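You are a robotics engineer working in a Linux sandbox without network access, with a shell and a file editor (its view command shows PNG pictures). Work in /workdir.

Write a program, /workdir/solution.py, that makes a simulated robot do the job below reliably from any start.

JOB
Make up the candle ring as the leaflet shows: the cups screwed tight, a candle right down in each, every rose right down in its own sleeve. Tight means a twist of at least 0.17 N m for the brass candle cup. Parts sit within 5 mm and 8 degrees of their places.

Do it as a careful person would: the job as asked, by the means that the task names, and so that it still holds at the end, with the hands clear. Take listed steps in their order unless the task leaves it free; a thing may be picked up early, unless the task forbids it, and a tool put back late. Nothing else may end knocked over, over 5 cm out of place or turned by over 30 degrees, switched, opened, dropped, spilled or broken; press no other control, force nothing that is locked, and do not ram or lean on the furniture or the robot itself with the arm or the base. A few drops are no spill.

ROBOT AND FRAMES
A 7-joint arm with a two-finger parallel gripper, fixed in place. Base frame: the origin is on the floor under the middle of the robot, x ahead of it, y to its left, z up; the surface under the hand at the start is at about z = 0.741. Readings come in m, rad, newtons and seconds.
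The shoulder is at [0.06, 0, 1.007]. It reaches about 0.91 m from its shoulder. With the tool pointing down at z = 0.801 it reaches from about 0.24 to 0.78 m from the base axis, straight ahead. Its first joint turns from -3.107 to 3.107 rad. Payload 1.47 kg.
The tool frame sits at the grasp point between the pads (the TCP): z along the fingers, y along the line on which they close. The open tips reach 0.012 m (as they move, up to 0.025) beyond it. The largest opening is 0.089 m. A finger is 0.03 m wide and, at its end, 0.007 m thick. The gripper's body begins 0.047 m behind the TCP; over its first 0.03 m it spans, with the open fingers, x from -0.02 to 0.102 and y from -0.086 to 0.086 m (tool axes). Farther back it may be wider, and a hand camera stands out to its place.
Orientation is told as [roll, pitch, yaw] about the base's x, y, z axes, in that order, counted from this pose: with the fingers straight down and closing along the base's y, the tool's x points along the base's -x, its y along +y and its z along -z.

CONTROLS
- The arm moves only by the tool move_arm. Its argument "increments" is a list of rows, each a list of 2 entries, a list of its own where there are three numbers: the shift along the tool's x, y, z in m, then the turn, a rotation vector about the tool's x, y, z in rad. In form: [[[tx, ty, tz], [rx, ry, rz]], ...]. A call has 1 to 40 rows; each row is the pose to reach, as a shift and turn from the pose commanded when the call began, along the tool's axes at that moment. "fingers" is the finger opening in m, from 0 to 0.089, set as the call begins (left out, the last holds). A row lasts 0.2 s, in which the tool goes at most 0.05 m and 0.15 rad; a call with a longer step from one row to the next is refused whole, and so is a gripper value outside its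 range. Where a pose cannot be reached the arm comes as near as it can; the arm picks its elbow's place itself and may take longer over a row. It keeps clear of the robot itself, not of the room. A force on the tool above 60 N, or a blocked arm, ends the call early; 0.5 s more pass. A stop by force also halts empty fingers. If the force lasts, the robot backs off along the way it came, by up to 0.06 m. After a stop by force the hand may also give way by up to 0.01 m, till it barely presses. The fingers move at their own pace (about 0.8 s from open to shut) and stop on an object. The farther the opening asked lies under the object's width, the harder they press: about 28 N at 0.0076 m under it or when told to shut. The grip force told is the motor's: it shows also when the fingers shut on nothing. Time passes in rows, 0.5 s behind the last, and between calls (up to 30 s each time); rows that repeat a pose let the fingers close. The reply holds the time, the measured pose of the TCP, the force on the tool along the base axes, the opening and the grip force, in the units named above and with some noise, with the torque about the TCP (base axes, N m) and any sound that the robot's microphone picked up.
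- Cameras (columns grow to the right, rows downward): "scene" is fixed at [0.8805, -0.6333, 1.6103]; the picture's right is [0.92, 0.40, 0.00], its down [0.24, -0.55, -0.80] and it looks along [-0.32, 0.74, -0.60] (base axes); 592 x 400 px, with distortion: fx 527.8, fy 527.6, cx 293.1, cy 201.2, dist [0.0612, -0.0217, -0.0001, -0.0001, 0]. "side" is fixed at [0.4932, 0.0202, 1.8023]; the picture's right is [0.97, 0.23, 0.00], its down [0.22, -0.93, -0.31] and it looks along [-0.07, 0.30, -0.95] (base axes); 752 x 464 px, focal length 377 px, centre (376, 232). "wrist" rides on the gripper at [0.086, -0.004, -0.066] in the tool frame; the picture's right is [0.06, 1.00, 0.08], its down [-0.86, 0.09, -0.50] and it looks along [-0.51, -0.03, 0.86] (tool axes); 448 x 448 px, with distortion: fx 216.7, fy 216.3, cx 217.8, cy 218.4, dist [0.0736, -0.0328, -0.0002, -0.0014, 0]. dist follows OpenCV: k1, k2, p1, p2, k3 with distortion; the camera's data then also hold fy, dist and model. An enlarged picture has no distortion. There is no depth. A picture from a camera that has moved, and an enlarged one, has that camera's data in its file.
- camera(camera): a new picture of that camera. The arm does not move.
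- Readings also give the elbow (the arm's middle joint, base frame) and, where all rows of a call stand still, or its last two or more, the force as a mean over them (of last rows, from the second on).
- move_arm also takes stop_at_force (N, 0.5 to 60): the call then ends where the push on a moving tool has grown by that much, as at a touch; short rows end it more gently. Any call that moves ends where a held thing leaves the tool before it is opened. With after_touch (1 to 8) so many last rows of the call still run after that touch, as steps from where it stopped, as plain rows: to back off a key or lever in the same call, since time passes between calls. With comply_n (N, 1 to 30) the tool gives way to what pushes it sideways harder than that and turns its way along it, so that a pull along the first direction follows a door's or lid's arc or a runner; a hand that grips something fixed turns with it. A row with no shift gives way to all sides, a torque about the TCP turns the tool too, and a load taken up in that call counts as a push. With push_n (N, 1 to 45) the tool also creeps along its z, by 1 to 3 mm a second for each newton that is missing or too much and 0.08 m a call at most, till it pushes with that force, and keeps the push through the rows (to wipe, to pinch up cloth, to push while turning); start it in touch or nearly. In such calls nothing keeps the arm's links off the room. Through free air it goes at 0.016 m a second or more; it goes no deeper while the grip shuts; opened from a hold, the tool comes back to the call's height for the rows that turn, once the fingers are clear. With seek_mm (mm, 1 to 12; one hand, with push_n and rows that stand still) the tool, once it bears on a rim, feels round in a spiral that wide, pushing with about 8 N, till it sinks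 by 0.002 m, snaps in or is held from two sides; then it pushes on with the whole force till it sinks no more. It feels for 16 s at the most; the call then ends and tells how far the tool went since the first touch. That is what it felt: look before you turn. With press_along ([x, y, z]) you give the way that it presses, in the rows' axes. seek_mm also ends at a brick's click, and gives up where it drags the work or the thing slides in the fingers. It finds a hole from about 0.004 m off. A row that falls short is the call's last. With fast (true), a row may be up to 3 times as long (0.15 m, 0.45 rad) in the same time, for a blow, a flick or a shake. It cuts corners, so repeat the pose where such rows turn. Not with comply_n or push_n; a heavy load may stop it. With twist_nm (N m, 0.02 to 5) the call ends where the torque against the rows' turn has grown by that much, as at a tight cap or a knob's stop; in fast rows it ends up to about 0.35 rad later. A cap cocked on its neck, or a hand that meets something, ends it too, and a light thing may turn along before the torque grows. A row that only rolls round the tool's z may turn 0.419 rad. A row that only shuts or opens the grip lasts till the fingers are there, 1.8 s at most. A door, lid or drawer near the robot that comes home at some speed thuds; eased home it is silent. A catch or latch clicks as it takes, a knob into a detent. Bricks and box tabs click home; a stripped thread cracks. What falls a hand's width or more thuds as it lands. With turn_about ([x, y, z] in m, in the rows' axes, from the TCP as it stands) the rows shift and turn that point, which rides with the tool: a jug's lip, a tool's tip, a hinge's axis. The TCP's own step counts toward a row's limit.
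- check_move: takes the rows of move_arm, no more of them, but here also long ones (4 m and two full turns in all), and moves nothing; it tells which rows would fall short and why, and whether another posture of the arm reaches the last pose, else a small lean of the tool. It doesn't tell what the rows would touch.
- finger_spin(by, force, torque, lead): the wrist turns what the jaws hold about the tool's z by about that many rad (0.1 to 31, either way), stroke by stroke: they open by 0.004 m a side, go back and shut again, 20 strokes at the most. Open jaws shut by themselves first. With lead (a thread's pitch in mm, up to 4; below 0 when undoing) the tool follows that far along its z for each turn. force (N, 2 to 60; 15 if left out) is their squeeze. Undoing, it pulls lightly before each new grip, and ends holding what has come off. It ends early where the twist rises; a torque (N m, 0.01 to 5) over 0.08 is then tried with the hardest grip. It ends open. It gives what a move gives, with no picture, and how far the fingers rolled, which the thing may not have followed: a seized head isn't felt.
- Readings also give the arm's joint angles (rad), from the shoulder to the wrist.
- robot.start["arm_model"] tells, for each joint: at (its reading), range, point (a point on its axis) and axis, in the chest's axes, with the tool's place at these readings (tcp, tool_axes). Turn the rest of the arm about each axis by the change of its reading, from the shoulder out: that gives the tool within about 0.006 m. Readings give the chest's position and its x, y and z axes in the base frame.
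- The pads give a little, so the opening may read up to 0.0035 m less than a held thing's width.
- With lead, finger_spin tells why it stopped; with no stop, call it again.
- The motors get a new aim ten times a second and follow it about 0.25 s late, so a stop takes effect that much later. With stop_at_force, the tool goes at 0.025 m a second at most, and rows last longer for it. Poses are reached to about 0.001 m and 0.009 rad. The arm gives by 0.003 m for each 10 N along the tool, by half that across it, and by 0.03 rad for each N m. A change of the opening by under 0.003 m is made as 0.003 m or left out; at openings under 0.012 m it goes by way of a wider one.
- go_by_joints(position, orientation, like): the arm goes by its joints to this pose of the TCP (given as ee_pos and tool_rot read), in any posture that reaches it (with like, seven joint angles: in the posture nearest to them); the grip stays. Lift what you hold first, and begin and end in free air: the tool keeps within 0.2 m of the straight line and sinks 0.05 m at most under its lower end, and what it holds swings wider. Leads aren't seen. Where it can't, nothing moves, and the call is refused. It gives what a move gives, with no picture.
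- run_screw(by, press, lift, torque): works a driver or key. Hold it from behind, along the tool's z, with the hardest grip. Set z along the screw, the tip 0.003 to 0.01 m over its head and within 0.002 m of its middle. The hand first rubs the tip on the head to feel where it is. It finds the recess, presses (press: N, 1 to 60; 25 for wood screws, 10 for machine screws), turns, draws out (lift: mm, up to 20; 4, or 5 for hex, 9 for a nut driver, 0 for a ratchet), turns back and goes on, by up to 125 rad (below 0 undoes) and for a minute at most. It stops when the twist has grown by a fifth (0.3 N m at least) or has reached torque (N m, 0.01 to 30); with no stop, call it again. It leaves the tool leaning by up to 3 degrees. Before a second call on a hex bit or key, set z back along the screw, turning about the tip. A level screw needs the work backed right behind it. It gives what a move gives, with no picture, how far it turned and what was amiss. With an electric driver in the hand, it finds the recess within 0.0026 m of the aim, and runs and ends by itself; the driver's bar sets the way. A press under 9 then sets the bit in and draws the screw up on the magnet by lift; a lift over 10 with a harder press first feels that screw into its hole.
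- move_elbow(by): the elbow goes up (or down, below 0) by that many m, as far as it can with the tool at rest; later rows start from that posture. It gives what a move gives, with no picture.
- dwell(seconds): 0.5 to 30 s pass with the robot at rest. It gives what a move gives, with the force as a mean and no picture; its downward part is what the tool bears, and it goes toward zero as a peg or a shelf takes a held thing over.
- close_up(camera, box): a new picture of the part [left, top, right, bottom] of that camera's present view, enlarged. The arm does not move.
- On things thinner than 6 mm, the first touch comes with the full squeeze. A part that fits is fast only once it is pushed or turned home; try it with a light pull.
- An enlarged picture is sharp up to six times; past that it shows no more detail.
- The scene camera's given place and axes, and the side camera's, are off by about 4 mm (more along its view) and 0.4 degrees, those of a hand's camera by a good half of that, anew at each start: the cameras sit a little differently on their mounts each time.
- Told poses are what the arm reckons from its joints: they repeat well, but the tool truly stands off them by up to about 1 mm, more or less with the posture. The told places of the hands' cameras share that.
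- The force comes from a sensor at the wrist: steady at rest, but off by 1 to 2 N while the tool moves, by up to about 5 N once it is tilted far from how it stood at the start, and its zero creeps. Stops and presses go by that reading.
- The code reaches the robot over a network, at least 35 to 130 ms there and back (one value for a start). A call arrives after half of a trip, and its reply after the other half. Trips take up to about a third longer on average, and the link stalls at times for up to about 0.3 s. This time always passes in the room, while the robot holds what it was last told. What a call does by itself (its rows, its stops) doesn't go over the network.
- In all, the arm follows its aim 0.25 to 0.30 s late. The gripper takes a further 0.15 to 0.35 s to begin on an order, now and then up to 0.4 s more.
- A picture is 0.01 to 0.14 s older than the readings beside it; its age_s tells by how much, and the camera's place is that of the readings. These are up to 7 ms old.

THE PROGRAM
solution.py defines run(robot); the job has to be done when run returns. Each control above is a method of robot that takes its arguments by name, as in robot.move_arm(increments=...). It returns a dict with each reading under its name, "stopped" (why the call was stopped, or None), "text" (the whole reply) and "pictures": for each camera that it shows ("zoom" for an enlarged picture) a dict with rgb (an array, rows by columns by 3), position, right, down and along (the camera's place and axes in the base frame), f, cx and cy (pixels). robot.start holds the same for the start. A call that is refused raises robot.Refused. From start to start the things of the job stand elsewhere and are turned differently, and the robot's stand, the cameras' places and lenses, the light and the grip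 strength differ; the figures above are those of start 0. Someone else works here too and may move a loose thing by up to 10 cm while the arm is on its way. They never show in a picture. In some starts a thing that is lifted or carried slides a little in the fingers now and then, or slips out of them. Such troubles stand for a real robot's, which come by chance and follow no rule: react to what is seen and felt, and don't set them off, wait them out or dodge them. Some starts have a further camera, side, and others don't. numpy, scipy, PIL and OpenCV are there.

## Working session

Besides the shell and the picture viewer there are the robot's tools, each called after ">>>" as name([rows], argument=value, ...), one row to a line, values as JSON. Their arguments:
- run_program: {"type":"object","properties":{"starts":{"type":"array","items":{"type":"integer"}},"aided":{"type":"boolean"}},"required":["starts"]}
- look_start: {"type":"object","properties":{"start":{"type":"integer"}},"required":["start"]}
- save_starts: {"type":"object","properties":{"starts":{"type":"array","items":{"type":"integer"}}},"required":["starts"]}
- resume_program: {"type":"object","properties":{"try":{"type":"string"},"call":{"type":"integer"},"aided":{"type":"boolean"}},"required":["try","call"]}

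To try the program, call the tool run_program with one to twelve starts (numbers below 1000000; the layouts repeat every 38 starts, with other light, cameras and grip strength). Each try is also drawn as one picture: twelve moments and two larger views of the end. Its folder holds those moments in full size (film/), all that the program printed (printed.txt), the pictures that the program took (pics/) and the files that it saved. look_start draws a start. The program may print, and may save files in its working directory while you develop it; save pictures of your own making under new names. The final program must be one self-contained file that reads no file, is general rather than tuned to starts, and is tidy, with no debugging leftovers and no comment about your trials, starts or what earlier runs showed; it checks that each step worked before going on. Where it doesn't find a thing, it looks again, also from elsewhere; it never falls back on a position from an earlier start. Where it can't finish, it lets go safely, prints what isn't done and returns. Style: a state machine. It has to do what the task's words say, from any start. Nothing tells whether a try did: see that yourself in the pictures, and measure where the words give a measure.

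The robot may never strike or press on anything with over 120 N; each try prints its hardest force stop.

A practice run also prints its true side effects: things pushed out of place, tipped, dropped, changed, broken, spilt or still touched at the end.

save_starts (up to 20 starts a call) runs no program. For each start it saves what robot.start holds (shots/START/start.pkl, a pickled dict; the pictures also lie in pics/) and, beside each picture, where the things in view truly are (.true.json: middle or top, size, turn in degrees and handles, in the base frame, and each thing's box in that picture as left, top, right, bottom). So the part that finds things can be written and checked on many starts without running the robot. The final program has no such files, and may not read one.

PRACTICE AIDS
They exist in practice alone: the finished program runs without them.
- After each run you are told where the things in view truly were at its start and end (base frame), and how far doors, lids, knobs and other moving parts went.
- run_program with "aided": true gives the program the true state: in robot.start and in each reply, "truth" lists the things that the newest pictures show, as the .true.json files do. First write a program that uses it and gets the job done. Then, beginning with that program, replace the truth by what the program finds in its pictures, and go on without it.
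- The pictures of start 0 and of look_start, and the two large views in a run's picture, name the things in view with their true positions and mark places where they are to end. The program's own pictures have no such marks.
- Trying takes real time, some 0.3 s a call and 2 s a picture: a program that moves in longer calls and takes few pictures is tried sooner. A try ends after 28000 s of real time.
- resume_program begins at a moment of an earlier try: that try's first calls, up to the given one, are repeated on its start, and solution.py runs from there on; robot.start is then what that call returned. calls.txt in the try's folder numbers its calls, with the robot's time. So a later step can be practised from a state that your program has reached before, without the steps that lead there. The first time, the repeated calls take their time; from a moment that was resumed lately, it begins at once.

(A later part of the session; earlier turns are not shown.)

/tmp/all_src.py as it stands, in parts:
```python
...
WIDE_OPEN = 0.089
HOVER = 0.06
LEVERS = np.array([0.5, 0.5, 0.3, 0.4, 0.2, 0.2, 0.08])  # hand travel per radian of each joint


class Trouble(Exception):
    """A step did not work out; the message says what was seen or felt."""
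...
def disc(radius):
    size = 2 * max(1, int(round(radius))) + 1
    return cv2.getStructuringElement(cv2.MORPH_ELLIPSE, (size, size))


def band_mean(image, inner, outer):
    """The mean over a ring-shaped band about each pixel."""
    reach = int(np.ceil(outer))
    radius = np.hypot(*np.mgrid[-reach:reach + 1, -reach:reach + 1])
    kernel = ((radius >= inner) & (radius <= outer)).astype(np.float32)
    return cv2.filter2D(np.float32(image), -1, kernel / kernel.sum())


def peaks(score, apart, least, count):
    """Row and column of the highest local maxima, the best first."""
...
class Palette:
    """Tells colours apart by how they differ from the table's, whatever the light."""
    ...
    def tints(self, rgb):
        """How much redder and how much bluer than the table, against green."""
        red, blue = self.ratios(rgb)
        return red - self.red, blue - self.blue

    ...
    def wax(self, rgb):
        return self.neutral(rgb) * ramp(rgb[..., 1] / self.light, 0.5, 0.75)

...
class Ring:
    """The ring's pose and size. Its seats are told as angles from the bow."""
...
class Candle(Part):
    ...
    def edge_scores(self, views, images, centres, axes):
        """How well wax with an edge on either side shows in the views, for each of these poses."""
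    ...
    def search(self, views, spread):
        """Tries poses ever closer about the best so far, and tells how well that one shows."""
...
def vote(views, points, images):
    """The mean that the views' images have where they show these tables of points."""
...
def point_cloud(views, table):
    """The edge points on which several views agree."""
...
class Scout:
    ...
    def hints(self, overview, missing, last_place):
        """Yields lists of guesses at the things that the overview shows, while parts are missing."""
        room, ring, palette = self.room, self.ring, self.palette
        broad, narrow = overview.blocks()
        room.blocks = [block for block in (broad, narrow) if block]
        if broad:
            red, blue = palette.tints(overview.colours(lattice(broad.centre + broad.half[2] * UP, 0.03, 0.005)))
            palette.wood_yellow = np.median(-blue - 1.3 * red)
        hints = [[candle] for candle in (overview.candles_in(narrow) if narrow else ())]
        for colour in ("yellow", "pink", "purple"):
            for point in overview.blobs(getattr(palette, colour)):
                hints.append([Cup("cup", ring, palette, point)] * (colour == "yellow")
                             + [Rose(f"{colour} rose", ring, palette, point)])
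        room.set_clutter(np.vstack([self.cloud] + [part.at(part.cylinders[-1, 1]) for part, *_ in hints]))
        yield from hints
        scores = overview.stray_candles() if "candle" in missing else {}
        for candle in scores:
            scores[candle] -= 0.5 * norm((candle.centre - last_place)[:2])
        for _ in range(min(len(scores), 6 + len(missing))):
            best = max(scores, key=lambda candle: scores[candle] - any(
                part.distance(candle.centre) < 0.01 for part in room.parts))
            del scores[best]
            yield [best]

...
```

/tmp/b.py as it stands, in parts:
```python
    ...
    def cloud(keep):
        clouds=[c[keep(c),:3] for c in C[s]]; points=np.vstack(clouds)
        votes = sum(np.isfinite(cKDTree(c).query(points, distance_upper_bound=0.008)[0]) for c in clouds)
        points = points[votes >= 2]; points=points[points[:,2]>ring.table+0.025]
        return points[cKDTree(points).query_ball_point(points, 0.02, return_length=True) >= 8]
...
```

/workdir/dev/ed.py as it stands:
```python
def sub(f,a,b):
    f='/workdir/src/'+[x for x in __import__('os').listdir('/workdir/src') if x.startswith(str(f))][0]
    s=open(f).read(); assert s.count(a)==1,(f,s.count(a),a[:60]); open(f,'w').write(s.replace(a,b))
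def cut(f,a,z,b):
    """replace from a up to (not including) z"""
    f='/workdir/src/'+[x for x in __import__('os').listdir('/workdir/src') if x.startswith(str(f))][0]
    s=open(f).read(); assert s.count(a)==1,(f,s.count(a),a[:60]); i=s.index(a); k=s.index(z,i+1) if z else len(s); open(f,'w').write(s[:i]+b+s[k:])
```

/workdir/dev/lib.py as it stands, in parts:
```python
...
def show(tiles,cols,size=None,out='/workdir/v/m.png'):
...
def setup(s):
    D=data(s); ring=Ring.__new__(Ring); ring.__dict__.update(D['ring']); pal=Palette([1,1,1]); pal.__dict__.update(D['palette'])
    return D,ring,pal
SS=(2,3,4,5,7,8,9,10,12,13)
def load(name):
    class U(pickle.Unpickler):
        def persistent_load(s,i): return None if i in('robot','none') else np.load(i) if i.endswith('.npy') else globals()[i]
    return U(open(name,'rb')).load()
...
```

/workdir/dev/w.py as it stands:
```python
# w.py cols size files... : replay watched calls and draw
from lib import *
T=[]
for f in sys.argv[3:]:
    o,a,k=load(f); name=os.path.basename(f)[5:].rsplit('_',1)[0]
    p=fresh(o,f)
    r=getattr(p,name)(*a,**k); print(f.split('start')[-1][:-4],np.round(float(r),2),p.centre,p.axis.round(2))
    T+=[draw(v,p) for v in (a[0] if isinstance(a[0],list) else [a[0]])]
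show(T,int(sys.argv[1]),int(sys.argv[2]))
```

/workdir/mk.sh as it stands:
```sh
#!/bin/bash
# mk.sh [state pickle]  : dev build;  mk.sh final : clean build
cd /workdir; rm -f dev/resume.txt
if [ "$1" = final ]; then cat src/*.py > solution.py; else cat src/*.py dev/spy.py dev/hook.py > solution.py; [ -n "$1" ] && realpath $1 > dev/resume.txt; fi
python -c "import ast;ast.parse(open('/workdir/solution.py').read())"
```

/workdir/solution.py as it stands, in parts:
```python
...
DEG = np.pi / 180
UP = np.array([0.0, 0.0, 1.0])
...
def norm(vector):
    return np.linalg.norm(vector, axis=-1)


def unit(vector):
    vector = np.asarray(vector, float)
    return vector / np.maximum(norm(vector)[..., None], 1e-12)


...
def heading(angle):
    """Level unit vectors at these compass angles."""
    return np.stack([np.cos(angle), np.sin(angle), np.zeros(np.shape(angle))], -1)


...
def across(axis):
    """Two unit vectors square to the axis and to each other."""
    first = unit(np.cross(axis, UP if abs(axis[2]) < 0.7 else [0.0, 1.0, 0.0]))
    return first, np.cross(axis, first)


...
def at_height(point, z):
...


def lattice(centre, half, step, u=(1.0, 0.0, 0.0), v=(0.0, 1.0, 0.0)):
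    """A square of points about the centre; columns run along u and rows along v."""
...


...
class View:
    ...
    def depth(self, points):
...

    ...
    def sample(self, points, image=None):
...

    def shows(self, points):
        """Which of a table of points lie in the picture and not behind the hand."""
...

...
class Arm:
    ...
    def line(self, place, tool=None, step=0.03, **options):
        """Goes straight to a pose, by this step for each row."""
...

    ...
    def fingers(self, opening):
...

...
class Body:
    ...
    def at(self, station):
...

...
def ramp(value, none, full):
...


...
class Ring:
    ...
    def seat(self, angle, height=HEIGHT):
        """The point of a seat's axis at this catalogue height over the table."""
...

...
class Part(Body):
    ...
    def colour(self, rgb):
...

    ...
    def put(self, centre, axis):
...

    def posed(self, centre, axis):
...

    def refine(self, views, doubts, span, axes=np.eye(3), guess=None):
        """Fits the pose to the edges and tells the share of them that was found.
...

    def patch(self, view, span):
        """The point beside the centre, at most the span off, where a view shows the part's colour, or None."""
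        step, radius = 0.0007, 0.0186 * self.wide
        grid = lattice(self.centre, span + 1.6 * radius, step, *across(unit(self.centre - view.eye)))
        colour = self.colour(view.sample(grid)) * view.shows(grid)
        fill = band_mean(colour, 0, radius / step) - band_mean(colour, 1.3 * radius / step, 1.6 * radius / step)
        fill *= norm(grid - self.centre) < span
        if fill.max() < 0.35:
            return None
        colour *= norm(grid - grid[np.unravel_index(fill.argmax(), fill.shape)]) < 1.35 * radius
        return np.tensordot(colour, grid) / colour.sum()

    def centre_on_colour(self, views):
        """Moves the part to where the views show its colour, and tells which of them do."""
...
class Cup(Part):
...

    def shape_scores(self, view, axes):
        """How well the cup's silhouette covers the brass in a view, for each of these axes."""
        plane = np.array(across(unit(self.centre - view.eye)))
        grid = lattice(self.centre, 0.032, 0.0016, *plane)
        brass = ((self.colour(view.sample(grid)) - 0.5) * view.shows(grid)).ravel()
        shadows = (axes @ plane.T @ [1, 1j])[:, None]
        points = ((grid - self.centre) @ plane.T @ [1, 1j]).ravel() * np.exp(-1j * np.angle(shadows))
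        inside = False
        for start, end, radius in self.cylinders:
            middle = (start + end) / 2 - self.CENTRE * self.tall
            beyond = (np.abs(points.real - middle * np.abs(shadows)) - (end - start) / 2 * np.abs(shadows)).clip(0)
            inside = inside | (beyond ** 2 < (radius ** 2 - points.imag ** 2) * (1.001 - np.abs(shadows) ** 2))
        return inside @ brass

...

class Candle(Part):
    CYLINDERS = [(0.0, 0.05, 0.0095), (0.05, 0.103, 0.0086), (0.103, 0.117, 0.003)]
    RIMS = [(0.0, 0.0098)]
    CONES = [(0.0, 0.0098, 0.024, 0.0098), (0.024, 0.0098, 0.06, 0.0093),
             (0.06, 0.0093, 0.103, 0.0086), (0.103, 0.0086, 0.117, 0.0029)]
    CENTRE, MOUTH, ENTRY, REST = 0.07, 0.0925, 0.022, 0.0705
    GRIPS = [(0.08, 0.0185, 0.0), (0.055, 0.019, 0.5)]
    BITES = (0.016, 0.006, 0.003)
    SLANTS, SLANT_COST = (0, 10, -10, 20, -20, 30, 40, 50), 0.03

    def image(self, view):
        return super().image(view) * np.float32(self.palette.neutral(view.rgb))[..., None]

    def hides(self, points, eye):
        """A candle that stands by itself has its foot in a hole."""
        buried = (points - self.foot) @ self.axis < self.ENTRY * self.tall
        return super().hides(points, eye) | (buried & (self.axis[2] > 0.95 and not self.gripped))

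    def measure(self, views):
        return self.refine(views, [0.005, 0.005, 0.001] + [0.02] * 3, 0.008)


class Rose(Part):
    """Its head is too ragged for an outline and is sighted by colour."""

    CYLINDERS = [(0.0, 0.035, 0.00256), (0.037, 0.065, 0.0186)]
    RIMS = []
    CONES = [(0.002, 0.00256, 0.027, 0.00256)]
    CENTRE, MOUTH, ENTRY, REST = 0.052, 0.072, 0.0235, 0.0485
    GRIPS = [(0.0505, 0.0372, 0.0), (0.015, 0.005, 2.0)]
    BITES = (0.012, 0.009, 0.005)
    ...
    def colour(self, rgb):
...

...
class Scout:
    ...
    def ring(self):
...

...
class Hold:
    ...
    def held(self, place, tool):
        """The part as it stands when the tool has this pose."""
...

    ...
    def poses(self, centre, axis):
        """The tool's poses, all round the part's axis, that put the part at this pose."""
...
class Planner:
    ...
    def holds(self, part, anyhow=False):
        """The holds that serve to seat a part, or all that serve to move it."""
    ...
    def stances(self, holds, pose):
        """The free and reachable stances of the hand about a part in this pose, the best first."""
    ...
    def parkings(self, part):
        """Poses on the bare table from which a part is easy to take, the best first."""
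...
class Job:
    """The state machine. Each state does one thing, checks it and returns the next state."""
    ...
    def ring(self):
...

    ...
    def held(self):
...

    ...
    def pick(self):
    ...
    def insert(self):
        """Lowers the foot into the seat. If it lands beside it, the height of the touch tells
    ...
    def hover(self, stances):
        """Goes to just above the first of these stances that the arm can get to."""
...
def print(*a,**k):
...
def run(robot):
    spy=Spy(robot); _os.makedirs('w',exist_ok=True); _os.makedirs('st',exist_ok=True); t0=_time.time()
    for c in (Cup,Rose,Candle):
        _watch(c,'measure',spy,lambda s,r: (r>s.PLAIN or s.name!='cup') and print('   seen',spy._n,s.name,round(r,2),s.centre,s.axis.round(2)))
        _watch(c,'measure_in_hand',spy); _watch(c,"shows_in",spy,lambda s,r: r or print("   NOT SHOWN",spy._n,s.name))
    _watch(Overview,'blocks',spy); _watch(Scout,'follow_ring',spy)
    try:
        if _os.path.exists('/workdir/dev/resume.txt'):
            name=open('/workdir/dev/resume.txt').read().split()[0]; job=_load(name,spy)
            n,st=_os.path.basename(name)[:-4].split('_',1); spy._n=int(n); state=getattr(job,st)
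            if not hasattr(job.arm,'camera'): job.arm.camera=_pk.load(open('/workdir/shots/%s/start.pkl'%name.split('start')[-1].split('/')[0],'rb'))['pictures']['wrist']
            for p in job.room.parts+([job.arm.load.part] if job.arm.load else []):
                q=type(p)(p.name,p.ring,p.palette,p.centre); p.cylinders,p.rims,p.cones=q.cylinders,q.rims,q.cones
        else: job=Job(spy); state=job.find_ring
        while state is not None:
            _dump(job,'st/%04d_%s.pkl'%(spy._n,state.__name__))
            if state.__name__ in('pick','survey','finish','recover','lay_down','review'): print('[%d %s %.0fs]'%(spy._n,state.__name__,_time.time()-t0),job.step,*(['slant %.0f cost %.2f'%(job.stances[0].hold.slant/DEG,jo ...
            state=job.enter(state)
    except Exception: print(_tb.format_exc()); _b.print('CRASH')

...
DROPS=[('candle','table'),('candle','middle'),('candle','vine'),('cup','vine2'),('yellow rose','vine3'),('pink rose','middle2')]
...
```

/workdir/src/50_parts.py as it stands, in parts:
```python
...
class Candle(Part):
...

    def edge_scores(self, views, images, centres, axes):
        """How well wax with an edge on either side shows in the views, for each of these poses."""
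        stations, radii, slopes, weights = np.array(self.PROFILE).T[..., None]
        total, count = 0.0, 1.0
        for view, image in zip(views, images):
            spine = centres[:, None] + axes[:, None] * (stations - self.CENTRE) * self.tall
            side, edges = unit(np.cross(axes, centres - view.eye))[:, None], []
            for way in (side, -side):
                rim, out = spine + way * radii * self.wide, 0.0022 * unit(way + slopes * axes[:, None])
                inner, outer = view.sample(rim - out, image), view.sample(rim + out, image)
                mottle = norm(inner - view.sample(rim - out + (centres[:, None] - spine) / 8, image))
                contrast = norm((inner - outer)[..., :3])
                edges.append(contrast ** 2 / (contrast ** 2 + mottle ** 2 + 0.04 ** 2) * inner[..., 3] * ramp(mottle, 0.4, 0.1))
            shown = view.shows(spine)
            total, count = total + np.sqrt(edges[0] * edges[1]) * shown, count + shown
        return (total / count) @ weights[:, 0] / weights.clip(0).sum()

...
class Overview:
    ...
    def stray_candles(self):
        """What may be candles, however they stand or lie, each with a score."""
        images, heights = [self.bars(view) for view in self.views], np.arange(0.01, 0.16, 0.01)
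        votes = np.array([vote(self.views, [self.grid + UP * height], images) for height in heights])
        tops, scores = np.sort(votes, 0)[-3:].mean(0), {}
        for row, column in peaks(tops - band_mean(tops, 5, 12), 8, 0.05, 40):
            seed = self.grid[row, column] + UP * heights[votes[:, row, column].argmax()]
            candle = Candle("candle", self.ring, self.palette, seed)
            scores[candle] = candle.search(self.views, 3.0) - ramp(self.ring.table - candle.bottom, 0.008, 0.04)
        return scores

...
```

View /workdir/v/m.png

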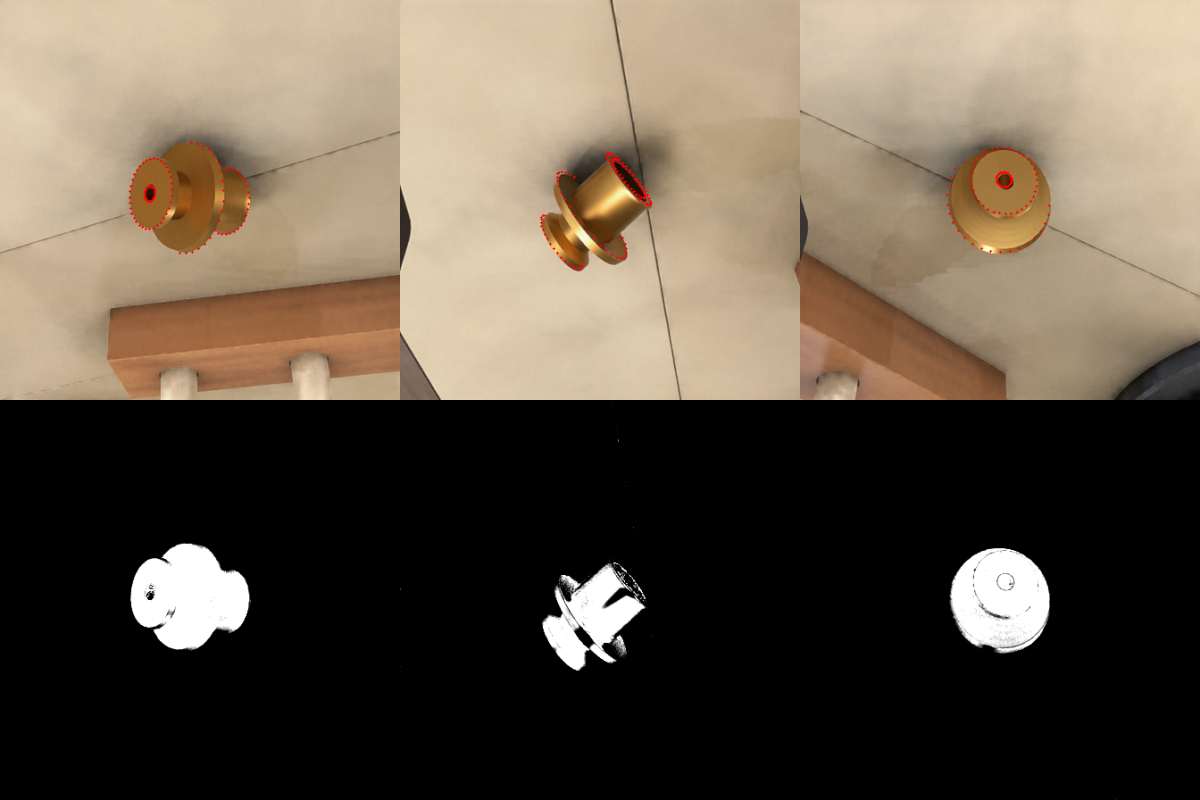

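```bash
cd /workdir/dev; cat > /tmp/e.py <<'E'
import sys; sys.path.insert(0,'/workdir/dev')
from ed import *
sub(50,'''    def patch(self, view, span):''','''    def search(self, score, spread, flips=(1, 1, -1)):
        """Tries poses ever closer about the best ones so far, and tells the score reached."""
        length = self.cylinders[-1, 1]
        offset = self.CENTRE * self.tall - length / 2
        dice, middles, axes = np.random.default_rng(0), self.at([length / 2]), self.axis[None]
        for shrink in 0.62 ** np.arange(7):
            parents = dice.integers(len(axes), size=800)
            middles = middles[parents] + axes[parents] * dice.normal(0, shrink * length / 6, (800, 1))
            middles += dice.normal(0, 0.003 * shrink ** 0.7, (800, 3))
            axes = axes[parents] + dice.normal(0, spread * shrink ** 1.5 + 0.01, (800, 3))
            axes = unit(axes) * dice.choice(flips, (800, 1))
            scores = score(middles + offset * axes, axes)
            middles, axes = (values[np.argsort(-scores)[:12]] for values in (middles, axes))
        self.put(middles[0] + offset * axes[0], axes[0])
        return scores.max()

    def measure(self, views):
        """Finds the part, whichever way it lies, in views from several sides; tells how well."""
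        best, most = self, 0.0
        for part, share in self.fits(views):
            if share > most:
                best, most = part, share
            if most > 0.85:
                break
        self.put(best.centre, best.axis)
        return most

    def patch(self, view, span):''')
cut(50,"    def shape_scores(self","class Candle",'''    def shape_scores(self, view, centres, axes):
        """How well the cup's silhouette covers the brass in a view, for each of these poses."""
        plane = np.array(across(unit(self.centre - view.eye)))
        grid, flat = lattice(self.centre, 0.032, 0.002, *plane), [1, 1j] @ plane
        brass = ((self.colour(view.sample(grid)) - 0.4) * view.shows(grid)).ravel()
        shadows = (axes @ flat)[:, None]
        points = ((grid @ flat).ravel() - (centres @ flat)[:, None]) * np.exp(-1j * np.angle(shadows))
        inside = False
        for start, end, radius in self.cylinders:
            middle = (start + end) / 2 - self.CENTRE * self.tall
            beyond = (np.abs(points.real - middle * abs(shadows)) - (end - start) / 2 * abs(shadows)).clip(0)
            inside = inside | (beyond ** 2 < (radius ** 2 - points.imag ** 2) * (1.001 - abs(shadows) ** 2))
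        return inside @ brass

    def fits(self, views):
        """Yields fitted poses with their shares: upright, then tumbled either way round."""
        cup = self.posed(self.centre, UP)
        yield cup, cup.refine(views, [0.01] * 3 + [0.02] * 3, 0.012)
        for spread in (3.0, 0.2) if self.centre_on_colour(views) else ():
            cup = self.posed(self.centre, -cup.axis)
            cup.search(lambda *poses: sum(self.shape_scores(view, *poses) for view in views), spread, [1])
            yield cup, [cup.refine(views, [0.004] * 3 + [0.2] * 3, span) for span in (0.003, 0.001)][-1]


''')
cut(50,"    def edge_scores(self","class Rose",'''    def edge_scores(self, images, centres, axes):
        """How well smooth wax with an edge on either side shows, for each of these poses."""
        stations, radii, slopes, weights = np.array(self.PROFILE).T[..., None]
        arms = axes[:, None] * (stations - self.CENTRE) * self.tall
        total, count, spine = 0.0, np.ones(arms.shape[:2]), centres[:, None] + arms
        for view, image in images.items():
            side, edges = unit(np.cross(axes, centres - view.eye))[:, None], []
            for way in (side, -side):
                rim, out = spine + way * radii * self.wide, 0.0022 * unit(way + slopes * axes[:, None])
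                inner, outer = view.sample(rim - out, image), view.sample(rim + out, image)
                mottle = norm(inner - view.sample(rim - out - arms / 8, image))
                contrast = norm((inner - outer)[..., :3]) ** 2
                edges.append(contrast / (contrast + mottle ** 2 + 0.0016) * inner[..., 3] * ramp(mottle, 0.4, 0.1))
            shown = view.shows(spine)
            total, count = total + np.sqrt(edges[0] * edges[1]) * shown, count + shown
        return (total / count) @ weights[:, 0] / weights.clip(0).sum()

    def seek_in(self, views, spread):
        """Moves the candle to the nearby pose that the views show best, and tells its score."""
        images = {}
        for view in views:
            if view.shows(lattice(self.centre, 0.01, 0.01)).all():
                rgb = cv2.GaussianBlur(np.float32(view.rgb), (0, 0), 0.0008 * view.focal / view.depth(self.centre))
                images[view] = np.dstack([np.log(rgb + 10), np.float32(self.palette.wax(rgb))])
        return self.search(lambda *poses: self.edge_scores(images, *poses), spread)

    def fits(self, views):
        """Yields fitted poses with their shares: as expected, then sought afresh."""
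        candle = copy.copy(self)
        if self.axis[2] == 1:
            yield candle, candle.refine(views, [0.005, 0.005, 0.001] + [0.02] * 3, 0.008)
        candle = copy.copy(self)
        if candle.seek_in(views, 0.15) > 0.35:
            yield candle, candle.refine(views, [0.003] * 3 + [0.05] * 3, 0.002)


''')
sub(50,"candle.search(self.views, 3.0)","candle.seek_in(self.views, 3.0)")
E
python /tmp/e.py; time python w.py 6 200 ../runs/020_start11/w/*_measure_cup.pkl ../runs/022_start7/w/*_measure_c*.pkl
cat > drop.py <<'E'

_choose=Job.choose
def _drop(self):
    if not hasattr(self,'drops'):
        self.drops=list(DROPS)
    if not self.drops: return _choose(self)
    name,where,tilt=self.drops.pop(0); arm=self.arm; ring=self.ring
    self.step=[s for s in self.steps if s.name==name][0]; self.parking=None
    plans=[self.planner.stances(self.planner.holds(p),p) for p in self.room.parts if p.name==name]
    if any(plans):
        self.stances=min(filter(None,plans),key=lambda s:s[0].cost)
        self.pick()
        if where=='table': p=next(self.planner.parkings(self.held)).centre; p=at_height(p,ring.table+0.02)
        elif where=='middle': p=ring.centre+0.01*UP
        else: p=ring.seat(where*DEG)+0.02*UP
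        for k in range(8):
            ax=np.cos(tilt*DEG)*UP+np.sin(tilt*DEG)*heading(k*0.8)
            pose=self.held.posed(p+ax*self.held.CENTRE*ring.tall+(0.01*k)*UP,ax); S=self.planner.stances([arm.load],pose)
            if S: break
        arm.line(self.hover(S).place)
        print('drop',name,where,self.held.foot); arm.load=None; arm.fingers(0.06); arm.line(arm.place+0.1*UP); self.stance=None
    return self.choose if self.drops else self.survey
_drop.__name__='choose'; Job.choose=_drop
E
cd /workdir; ./mk.sh; cat dev/drop.py >> solution.py; echo "DROPS=[('candle','table',25),('candle',120,10),('cup','middle',40),('pink rose',240,20)]" >> solution.py
```

```text
11/w/0429_measure_cup 0.94 [ 0.6104 -0.0382  0.686 ] [ 0.38  0.87 -0.31]
11/w/0436_measure_cup 0.32 [0.4014 0.3235 0.7103] [ 0.01 -0.    1.  ]
11/w/0484_measure_cup 0.98 [ 0.6102 -0.0382  0.6856] [ 0.37  0.87 -0.32]
11/w/0548_measure_cup 0.93 [ 0.5403 -0.0319  0.6897] [-0.64  0.52  0.56]
11/w/0829_measure_cup 0.48 [0.5436 0.1889 0.7772] [-0.41  0.18 -0.89]
11/w/0916_measure_cup 0.47 [0.5458 0.1902 0.7861] [-0.01 -0.    1.  ]
11/w/0922_measure_cup 0.44 [0.5403 0.0242 0.6882] [-0.7  -0.51 -0.5 ]
11/w/1000_measure_cup 0.42 [0.5578 0.2207 0.7869] [-0.01  0.    1.  ]
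11/w/1006_measure_cup 0.36 [0.5395 0.0227 0.6891] [-0.8  -0.58  0.15]
11/w/1090_measure_cup 0.45 [0.5618 0.2035 0.7735] [-0.35 -0.4  -0.85]
11/w/1098_measure_cup 0.47 [0.5406 0.0226 0.6859] [-0.79 -0.61  0.07]
7/w/0076_measure_candle 0.98 [0.7328 0.0561 0.7593] [ 0. -0.  1.]
7/w/0082_measure_candle 0.98 [0.7341 0.1229 0.7596] [0. 0. 1.]
7/w/0088_measure_candle 0.97 [0.7338 0.1902 0.7596] [ 0. -0.  1.]
7/w/0094_measure_cup 0.97 [0.5483 0.0862 0.7059] [ 0. -0.  1.]
7/w/0102_measure_cup 0.98 [0.6604 0.034  0.706 ] [-0. -0.  1.]
7/w/0110_measure_cup 0.96 [ 0.6745 -0.0993  0.7061] [-0.  0.  1.]
7/w/0117_measure_cup 0.42 [0.4661 0.547  0.7389] [ 0.91 -0.23 -0.35]
7/w/0123_measure_cup 0.5 [0.3771 0.2791 0.7394] [-0.9   0.14  0.41]
7/w/0242_measure_cup 0.96 [0.5729 0.4248 0.7474] [-0. -0.  1.]
7/w/0248_measure_cup 0.52 [0.5385 0.4917 0.7044] [-0.62 -0.36 -0.7 ]
7/w/0254_measure_cup 0.39 [0.6651 0.3899 0.7208] [-0.01 -0.    1.  ]
7/w/0260_measure_cup 0.4 [0.5005 0.3559 0.7289] [-0.01 -0.01  1.  ]
7/w/0266_measure_cup 0.35 [0.6089 0.2475 0.724 ] [-0.02 -0.01  1.  ]
7/w/0339_measure_cup 0.44 [0.5368 0.4949 0.703 ] [-0.03  0.    1.  ]
real	0m38.767s
user	0m48.828s
sys	0m1.799s
```

```bash
cd /workdir/dev; cat > /tmp/a.py <<'E'
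import sys; sys.path.insert(0,'/workdir/dev')
from lib import *
D,ring,pal=setup(3); T=[v.rgb for v in D['leaf']]
o,_,_=load('../runs/022_start7/w/0236_blocks_.pkl'); T+=[o.views[k].rgb for k in (10,17)]
show(T,3)
E
python /tmp/a.py
```

```text
(no output)
```

View /workdir/v/m.png

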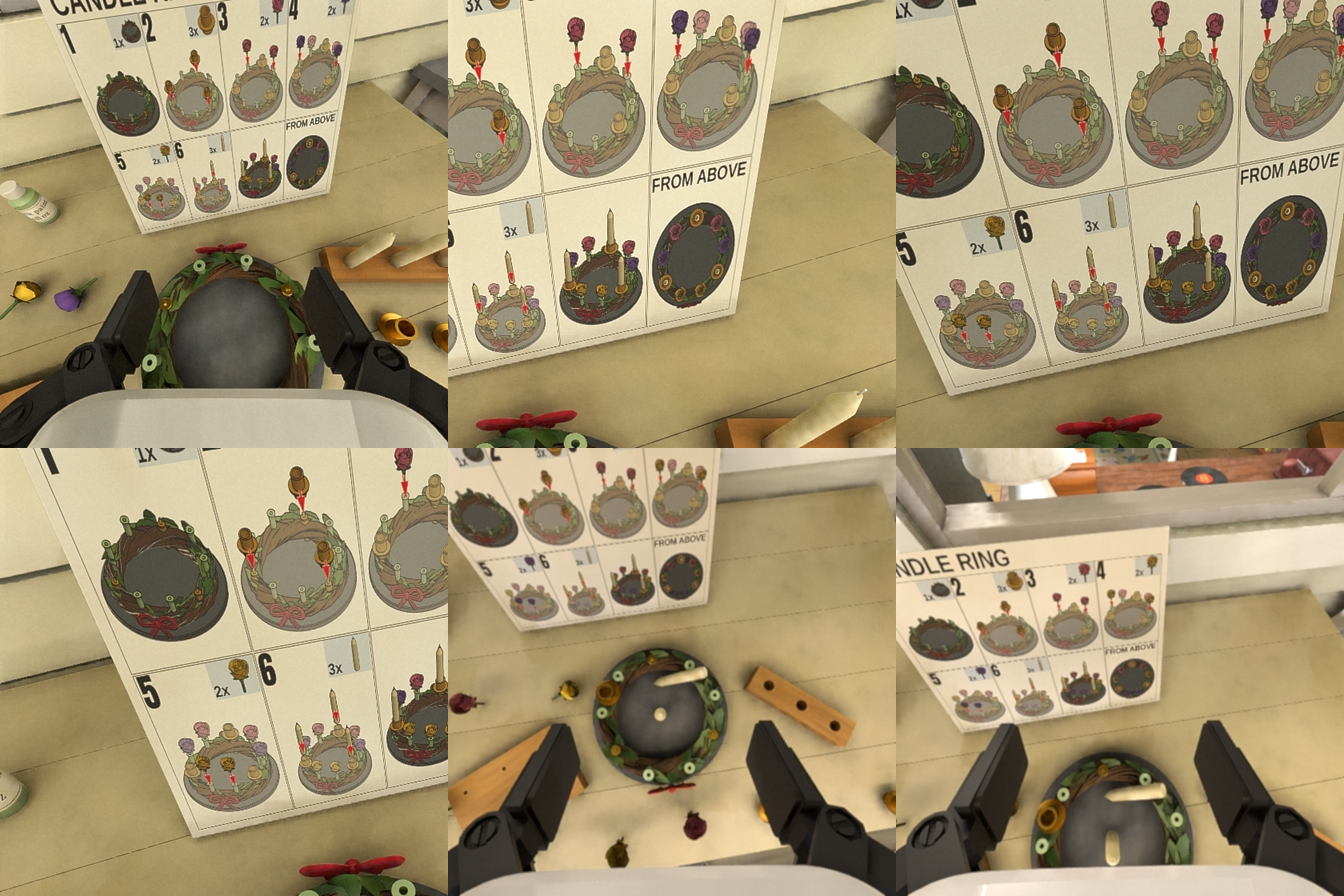

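```bash
cd /workdir/dev; cat > /tmp/a.py <<'E'
import sys; sys.path.insert(0,'/workdir/dev')
from lib import *
def board(cloud,ring):
    dice=np.random.default_rng(0); P=cloud[norm((cloud-ring.centre)[:,:2])<0.6]
    a,b,c=P[dice.integers(len(P),size=(3,400))]; n=unit(np.cross(b-a,c-a))
    near=np.abs(P@n.T-np.sum(a*n,1))<0.006; P=P[near[:,np.argmax(near.sum(0)*(np.abs(n[:,2])<0.9)*(np.abs(n[:,2])>0.15))]]
    m=np.median(P,0); P=P[norm(P-m)<0.25]; m=P.mean(0); n=np.linalg.svd(P-m,full_matrices=False)[2][2]; n*=np.sign(n[2]); r=unit(np.cross(UP,n)); return m,r,np.cross(r,n),n
T=[]
for s in SS:
    D,ring,pal=setup(s); m,r,d,n=board(point_cloud(D['survey'],ring.table),ring); print(s,m-at_height(ring.centre,ring.table),n,ring.wide,ring.tall)
    g=lattice(m,0.25,0.00115,r,d)[70:-60]; T.append(D['leaf'][0].sample(g))
show(T,3)
E
python /tmp/a.py
```

```text
2 [0.1225 0.2728 0.1299] [-0.6078 -0.6419  0.4675] 1.049130470507263 0.9500000000000002
3 [ 0.2728 -0.1042  0.1387] [-0.86    0.1335  0.4924] 1.008143263270783 0.9900000000000002
4 [ 0.2915 -0.0906  0.1444] [-0.8741  0.13    0.4681] 1.0593366323593598 1.1900000000000004
5 [0.1626 0.2495 0.12  ] [-0.5087 -0.6831  0.524 ] 0.9520805140499656 0.8800000000000001
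7 [0.1577 0.2244 0.1179] [-0.6476 -0.5628  0.5137] 0.9448706062576627 0.8800000000000001
8 [0.2497 0.0055 0.1301] [-0.8474 -0.172   0.5023] 1.0206230998019454 0.9900000000000002
9 [ 0.3191 -0.03    0.126 ] [-0.8268 -0.212   0.521 ] 1.059732581015034 0.9700000000000002
10 [ 0.2406 -0.0507  0.1402] [-0.8944 -0.0437  0.4451] 0.9186026496781966 0.9400000000000002
12 [ 0.3106 -0.0312  0.1367] [-0.824   0.2966  0.4827] 1.142852019357612 1.0200000000000002
13 [0.0859 0.2713 0.112 ] [-0.5298 -0.6499  0.5449] 0.958819952746325 0.9000000000000001
```

View /workdir/v/m.png

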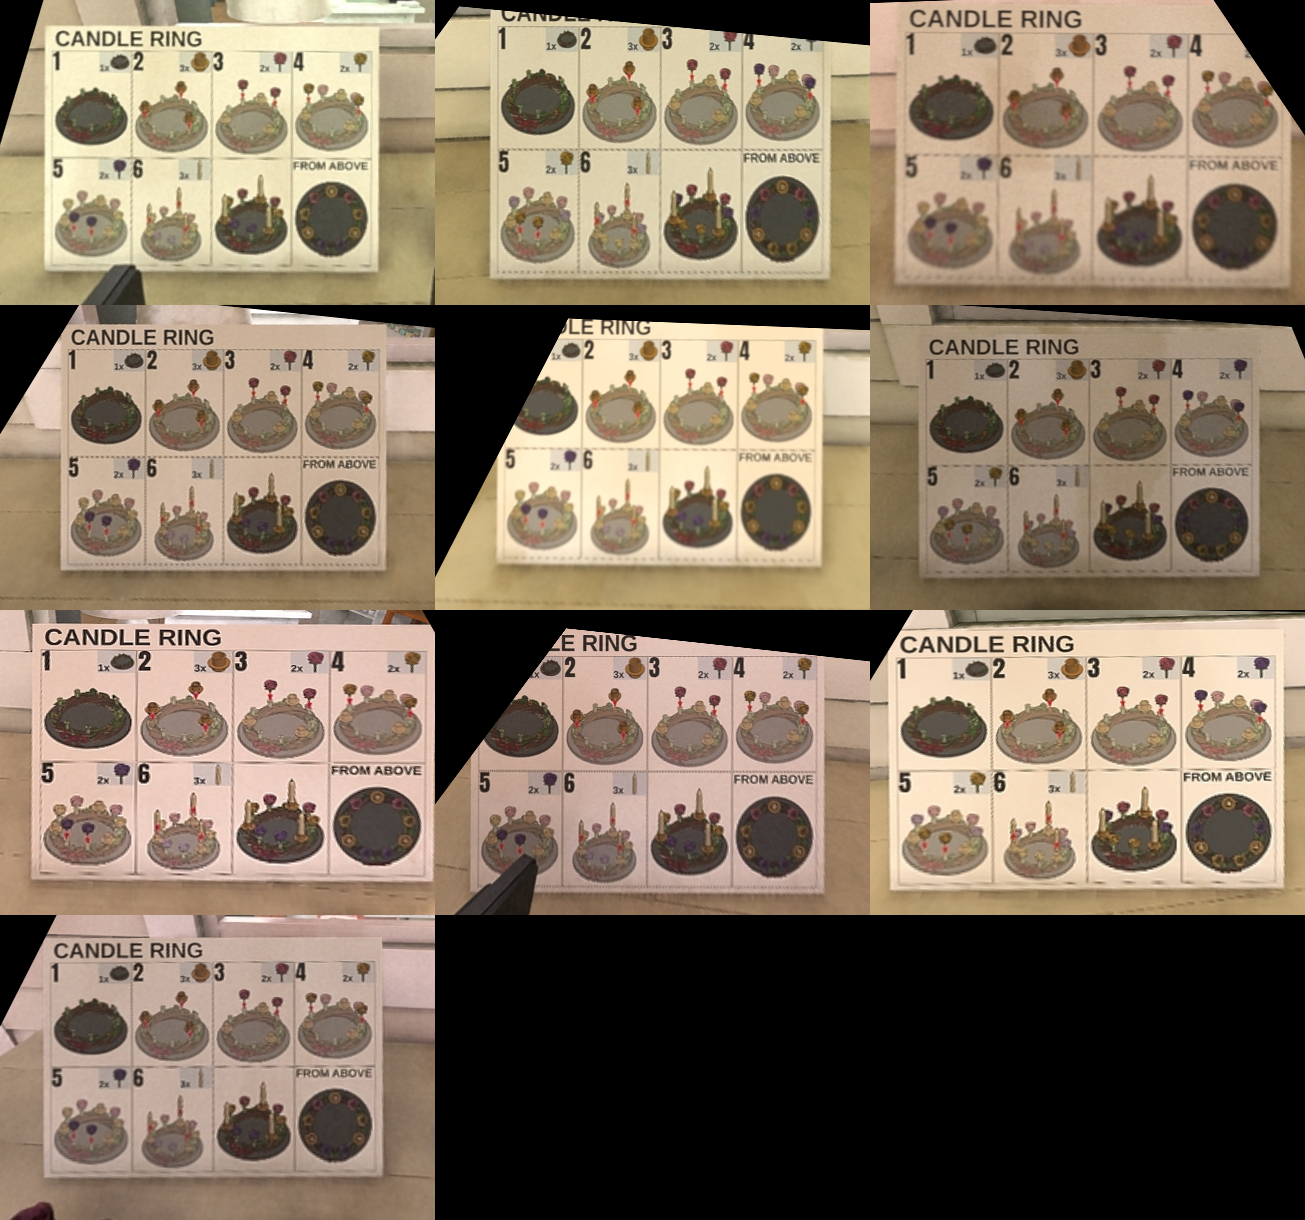

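```bash
cd /workdir/dev; cat > ../src/65_leaflet.py <<'E'


# ---------------------------------------------------------------- the leaflet

class Leaflet:
    """A leaning board with two rows of four panels.

    The first panel shows the bare ring, the next five each add the part whose icon is in
    their corner, and the last two show the result, at last as a plan with the bow downmost.
    Places on it are told from the plan's middle, in columns and in drops from the first ring.
    """

    ICONS = [(-1.64, -1.57), (-0.64, -1.57), (0.36, -1.57), (-2.64, -0.5), (-1.64, -0.5)]

    def __init__(self, views, cloud, ring):
        middle, self.normal = self.board(cloud[norm((cloud - ring.centre)[:, :2]) < 0.6])
        right = unit(np.cross(UP, self.normal))
        grid = lattice(middle, 0.36, 0.003, right, np.cross(right, self.normal))
        greys = [np.float32(view.rgb[..., 1]) + 1 for view in views]
        dark = vote(views, [grid], [ramp(grey / cv2.dilate(grey, disc(30)), 0.65, 0.45) for grey in greys])
        discs = band_mean(dark, 0, 13) - 0.7 * band_mean(dark, 15, 19)
        found = {}
        for first, plan in itertools.permutations(peaks(discs, 12, 0.2, 8), 2):
            drop, pitch = np.subtract(plan, first) / [1, 3]
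            if 0.7 < pitch / 30 < 1.4 and 0.7 < drop / 39 < 1.4:
                result = min(int(plan[0] + 0.1 * drop), len(grid) - 1), int(plan[1] - pitch)
                found[discs[first] + discs[plan] + discs[result]] = grid[plan], pitch, drop
        if not found:
            raise Trouble("the leaflet's panels are not seen")
        self.plan, pitch, drop = found[max(found)]
        self.axes = np.array([pitch * (grid[0, 1] - grid[0, 0]), drop * (grid[1, 0] - grid[0, 0])])

    @staticmethod
    def board(points):
        """The middle and the upward normal of the leaning plane with most of the points."""
        if len(points) < 500:
            raise Trouble("the leaflet is not seen")
        a, b, c = np.random.default_rng(0).choice(points, (3, 400))
        normals = unit(np.cross(b - a, c - a))
        near = np.abs(points @ normals.T - np.sum(a * normals, 1)) < 0.006
        points = points[near[:, np.argmax(near.sum(0) * (np.abs(np.abs(normals[:, 2]) - 0.5) < 0.4))]]
        points = points[np.argsort(norm(points - np.median(points, 0)))[:len(points) * 9 // 10]]
        normal = np.linalg.eigh(np.cov(points.T))[1][:, 0]
        return points.mean(0), normal * np.sign(normal[2])

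    def at(self, place):
        return self.plan + np.asarray(place) @ self.axes

    def inks(self, view, palette, place, half):
        """How much of each rose colour a view shows about a place."""
        rgb = view.sample(lattice(self.at(place), half, half / 20, self.axes[0], 0.85 * self.axes[1]))
        return [getattr(palette, colour)(rgb).mean() for colour in COLOURS]

    def sleeves(self, view, palette):
        """The name of the rose that the plan has in each sleeve."""
        places = np.column_stack([0.342 * np.sin(Ring.SLEEVES), 0.296 * np.cos(Ring.SLEEVES)])
        inks = np.array([self.inks(view, palette, place, 0.075) for place in places])
        print("   plan", *np.int32(inks * 100))
        if np.bincount(inks.argmax(1)).tolist() != [2, 2, 2] or inks.max(1).min() < 0.03:
            raise Trouble("the leaflet's plan cannot be read")
        return [f"{COLOURS[index]} rose" for index in inks.argmax(1)]

    def order(self, views, palette):
        """The parts' names in the order of their icons. A cup is like a large yellow rose."""
        inks = np.array([self.inks(view, palette, place, 0.16) for view, place in zip(views, self.ICONS)])
        print("   icons", *np.int32(inks * 100))
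        looks = {f"{colour} rose": np.equal(COLOURS, colour) for colour in COLOURS}
        looks.update(cup=1.5 * looks["yellow rose"], candle=np.zeros(3))
        orders = [names for names in itertools.permutations(looks) if names.index("cup") < names.index("candle")]
        order = max(orders, key=lambda names: np.sum(inks * [looks[name] for name in names]))
        if any(ink @ looks[name] < 0.01 for ink, name in zip(inks, order) if name != "candle"):
            raise Trouble("the leaflet's steps cannot be read")
        return order
E
cat > /tmp/e.py <<'E'
import sys; sys.path.insert(0,'/workdir/dev')
from ed import *
sub(10,"HOVER = 0.06\n",'HOVER = 0.06\nCOLOURS = ("yellow", "pink", "purple")\n')
sub(70,'for colour in ("yellow", "pink", "purple"):','for colour in COLOURS:')
sub(65,"np.equal(COLOURS, colour) for colour in COLOURS","row for colour, row in zip(COLOURS, np.eye(3))")
E
python /tmp/e.py; cat > t15.py <<'E'
from lib import *
T=[]
for s in SS:
    D,ring,pal=setup(s); L=Leaflet(D['survey'],point_cloud(D['survey'],ring.table),ring); print(s,norm(L.axes))
    def best(p): return max([v for v in D['leaf']+D['survey'] if v.shows(lattice(L.at(p),.2,.2,*L.axes)).all()],key=lambda v:v.focal/v.depth(L.at(p))*(unit(v.eye-L.at(p))@L.normal))
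    try: print([n[:2] for n in L.sleeves(best((0,0)),pal)],L.order([best(p) for p in L.ICONS],pal))
    except Trouble as e: print(e)
    im=np.ascontiguousarray(best((0,0)).sample(lattice(L.plan,0.5,0.005,*L.axes)).astype('uint8'))
    for a in Ring.SLEEVES: c=np.array([100+.342*200*np.sin(a),100+.296*200*np.cos(a)]); cv2.rectangle(im,np.int32(c-[15,13]),np.int32(c+[15,13]),(0,255,255))
    T.append(np.vstack([im,np.hstack([best(p).sample(lattice(L.at(p),.16,.008,L.axes[0],.85*L.axes[1])) for p in L.ICONS])[:,:201]]))
show(T,5)
E
python t15.py
```

```text
2 [0.092 0.114]
   plan [ 0  0 22] [11  0  0] [ 0 22  0] [ 0 23  0] [7 0 0] [ 0  0 27]
   icons [9 0 0] [ 0 12  0] [10  0  0] [ 0  0 10] [0 0 0]
['pu', 'ye', 'pi', 'pi', 'ye', 'pu'] ('yellow rose', 'pink rose', 'cup', 'purple rose', 'candle')
3 [0.094 0.132]
   plan [11  0  0] [ 0  0 46] [ 0 34 10] [ 0 34 12] [ 0  0 48] [9 0 0]
   icons [9 0 0] [ 0 12  0] [ 0  0 12] [11  0  0] [0 0 0]
['ye', 'pu', 'pi', 'pi', 'pu', 'ye'] ('yellow rose', 'pink rose', 'purple rose', 'cup', 'candle')
4 [0.108 0.129]
   plan [ 0  0 17] [6 0 0] [ 0 28  0] [ 0 27  1] [3 0 0] [ 0  0 24]
   icons [0 0 0] [ 0 10  0] [6 0 0] [ 0  0 11] [0 0 0]
the leaflet's steps cannot be read
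5 [0.09  0.114]
   plan [ 0  0 33] [12  0  0] [ 0 28  1] [ 0 28  0] [15  0  0] [ 0  0 36]
   icons [10  0  0] [ 0 13  0] [7 0 0] [ 0  0 13] [0 0 0]
['pu', 'ye', 'pi', 'pi', 'ye', 'pu'] ('cup', 'pink rose', 'yellow rose', 'purple rose', 'candle')
7 [0.09  0.117]
   plan [ 0  0 46] [22  0  0] [ 0 35  0] [ 0 38  0] [19  0  0] [ 0  0 49]
   icons [14  0  0] [ 0 10  0] [8 0 0] [ 0  0 12] [0 0 0]
['pu', 'ye', 'pi', 'pi', 'ye', 'pu'] ('cup', 'pink rose', 'yellow rose', 'purple rose', 'candle')
8 [0.094 0.111]
   plan [13  0  0] [ 0  0 30] [ 0 25  0] [ 0 27  0] [ 0  0 33] [25  0  0]
   icons [27  0  0] [ 0 13  0] [ 0  0 13] [13  0  0] [0 0 0]
['ye', 'pu', 'pi', 'pi', 'pu', 'ye'] ('cup', 'pink rose', 'purple rose', 'yellow rose', 'candle')
9 [0.111 0.12 ]
   plan [ 0  0 24] [4 0 0] [ 0 22  5] [ 0 20  8] [2 0 0] [ 0  0 23]
the leaflet's plan cannot be read
10 [0.098 0.126]
   plan [ 0  0 28] [5 0 0] [ 0 20  4] [ 0 18  6] [3 0 0] [ 0  0 27]
   icons [1 0 0] [ 0 11  0] [4 0 0] [ 0  0 13] [0 0 0]
['pu', 'ye', 'pi', 'pi', 'ye', 'pu'] ('yellow rose', 'pink rose', 'cup', 'purple rose', 'candle')
12 [0.11 0.12]
   plan [8 0 0] [ 0  0 41] [ 0 29  7] [ 0 30  7] [ 0  0 42] [8 0 0]
   icons [3 0 0] [ 0 12  0] [ 0  0 13] [9 0 0] [0 0 0]
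['ye', 'pu', 'pi', 'pi', 'pu', 'ye'] ('yellow rose', 'pink rose', 'purple rose', 'cup', 'candle')
13 [0.094 0.114]
   plan [0 0 8] [2 0 0] [ 0 20  0] [ 0 23  0] [3 0 0] [ 0  0 11]
the leaflet's plan cannot be read
```

View /workdir/v/m.png

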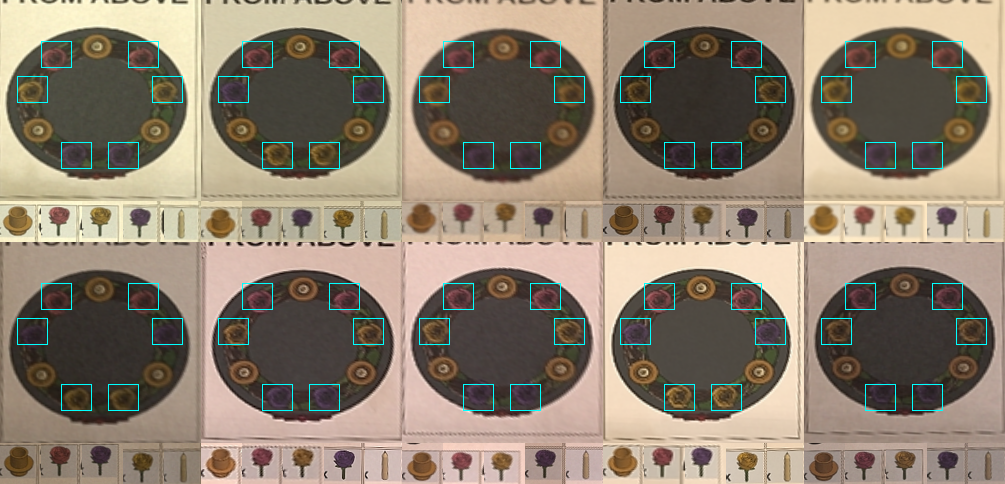

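```bash
cd /workdir/dev; cat > /tmp/e.py <<'E'
import sys; sys.path.insert(0,'/workdir/dev')
from ed import *
cut(65,"    def inks(","    def sleeves",'''    def inks(self, view, place, half):
        """How much of each rose colour a view shows about a place, judged against the paper."""
        rgb, about = (view.sample(lattice(self.at(place), size, size / 20, self.axes[0], 0.85 * self.axes[1]))
                      for size in (half, 0.3))
        red, blue = Palette(np.percentile(about, 92, (0, 1))).tints(rgb)
        hue, strength = np.arctan2(blue, red) / DEG, ramp(np.hypot(red, blue), 0.15, 0.45)
        return [np.mean(strength * (hue > low) * (hue < high)) for low, high in map(self.HUES.get, COLOURS)]

''')
sub(65,"def sleeves(self, view, palette)","def sleeves(self, view)")
sub(65,"def order(self, views, palette)","def order(self, views)")
sub(65,"self.inks(view, palette, place, 0.075)","self.inks(view, place, 0.07)")
sub(65,"self.inks(view, palette, place, 0.16)","self.inks(view, place, 0.16)")
sub(65,"(-1.64, -0.5)]\n",'(-1.64, -0.5)]\n    HUES = {"yellow": (-90, -45), "pink": (0, 45), "purple": (48, 100)}\n')
E
python /tmp/e.py; sed -i 's/,pal))/))/; s/,pal)\]/)]/' t15.py; cat >> t15.py <<'E'
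    H=[]
    for p in L.ICONS[:4]+[(.342*np.sin(a),.296*np.cos(a)) for a in Ring.SLEEVES[:3]]:
        v=best(p); rgb,ab=(v.sample(lattice(L.at(p),z,z/20,*L.axes)) for z in(.04,.3)); r,b=Palette(np.percentile(ab,92,(0,1))).tints(rgb); H.append('%.0f/%.1f'%(np.arctan2(b.mean(),r.mean())/DEG,np.hypot(r.mean(),b.mean())))
    print('     ',*H)
E
python t15.py | grep -v '^[0-9]'
```

```text
  File "/workdir/dev/t15.py", line 12
    H=[]
IndentationError: unexpected indent
```

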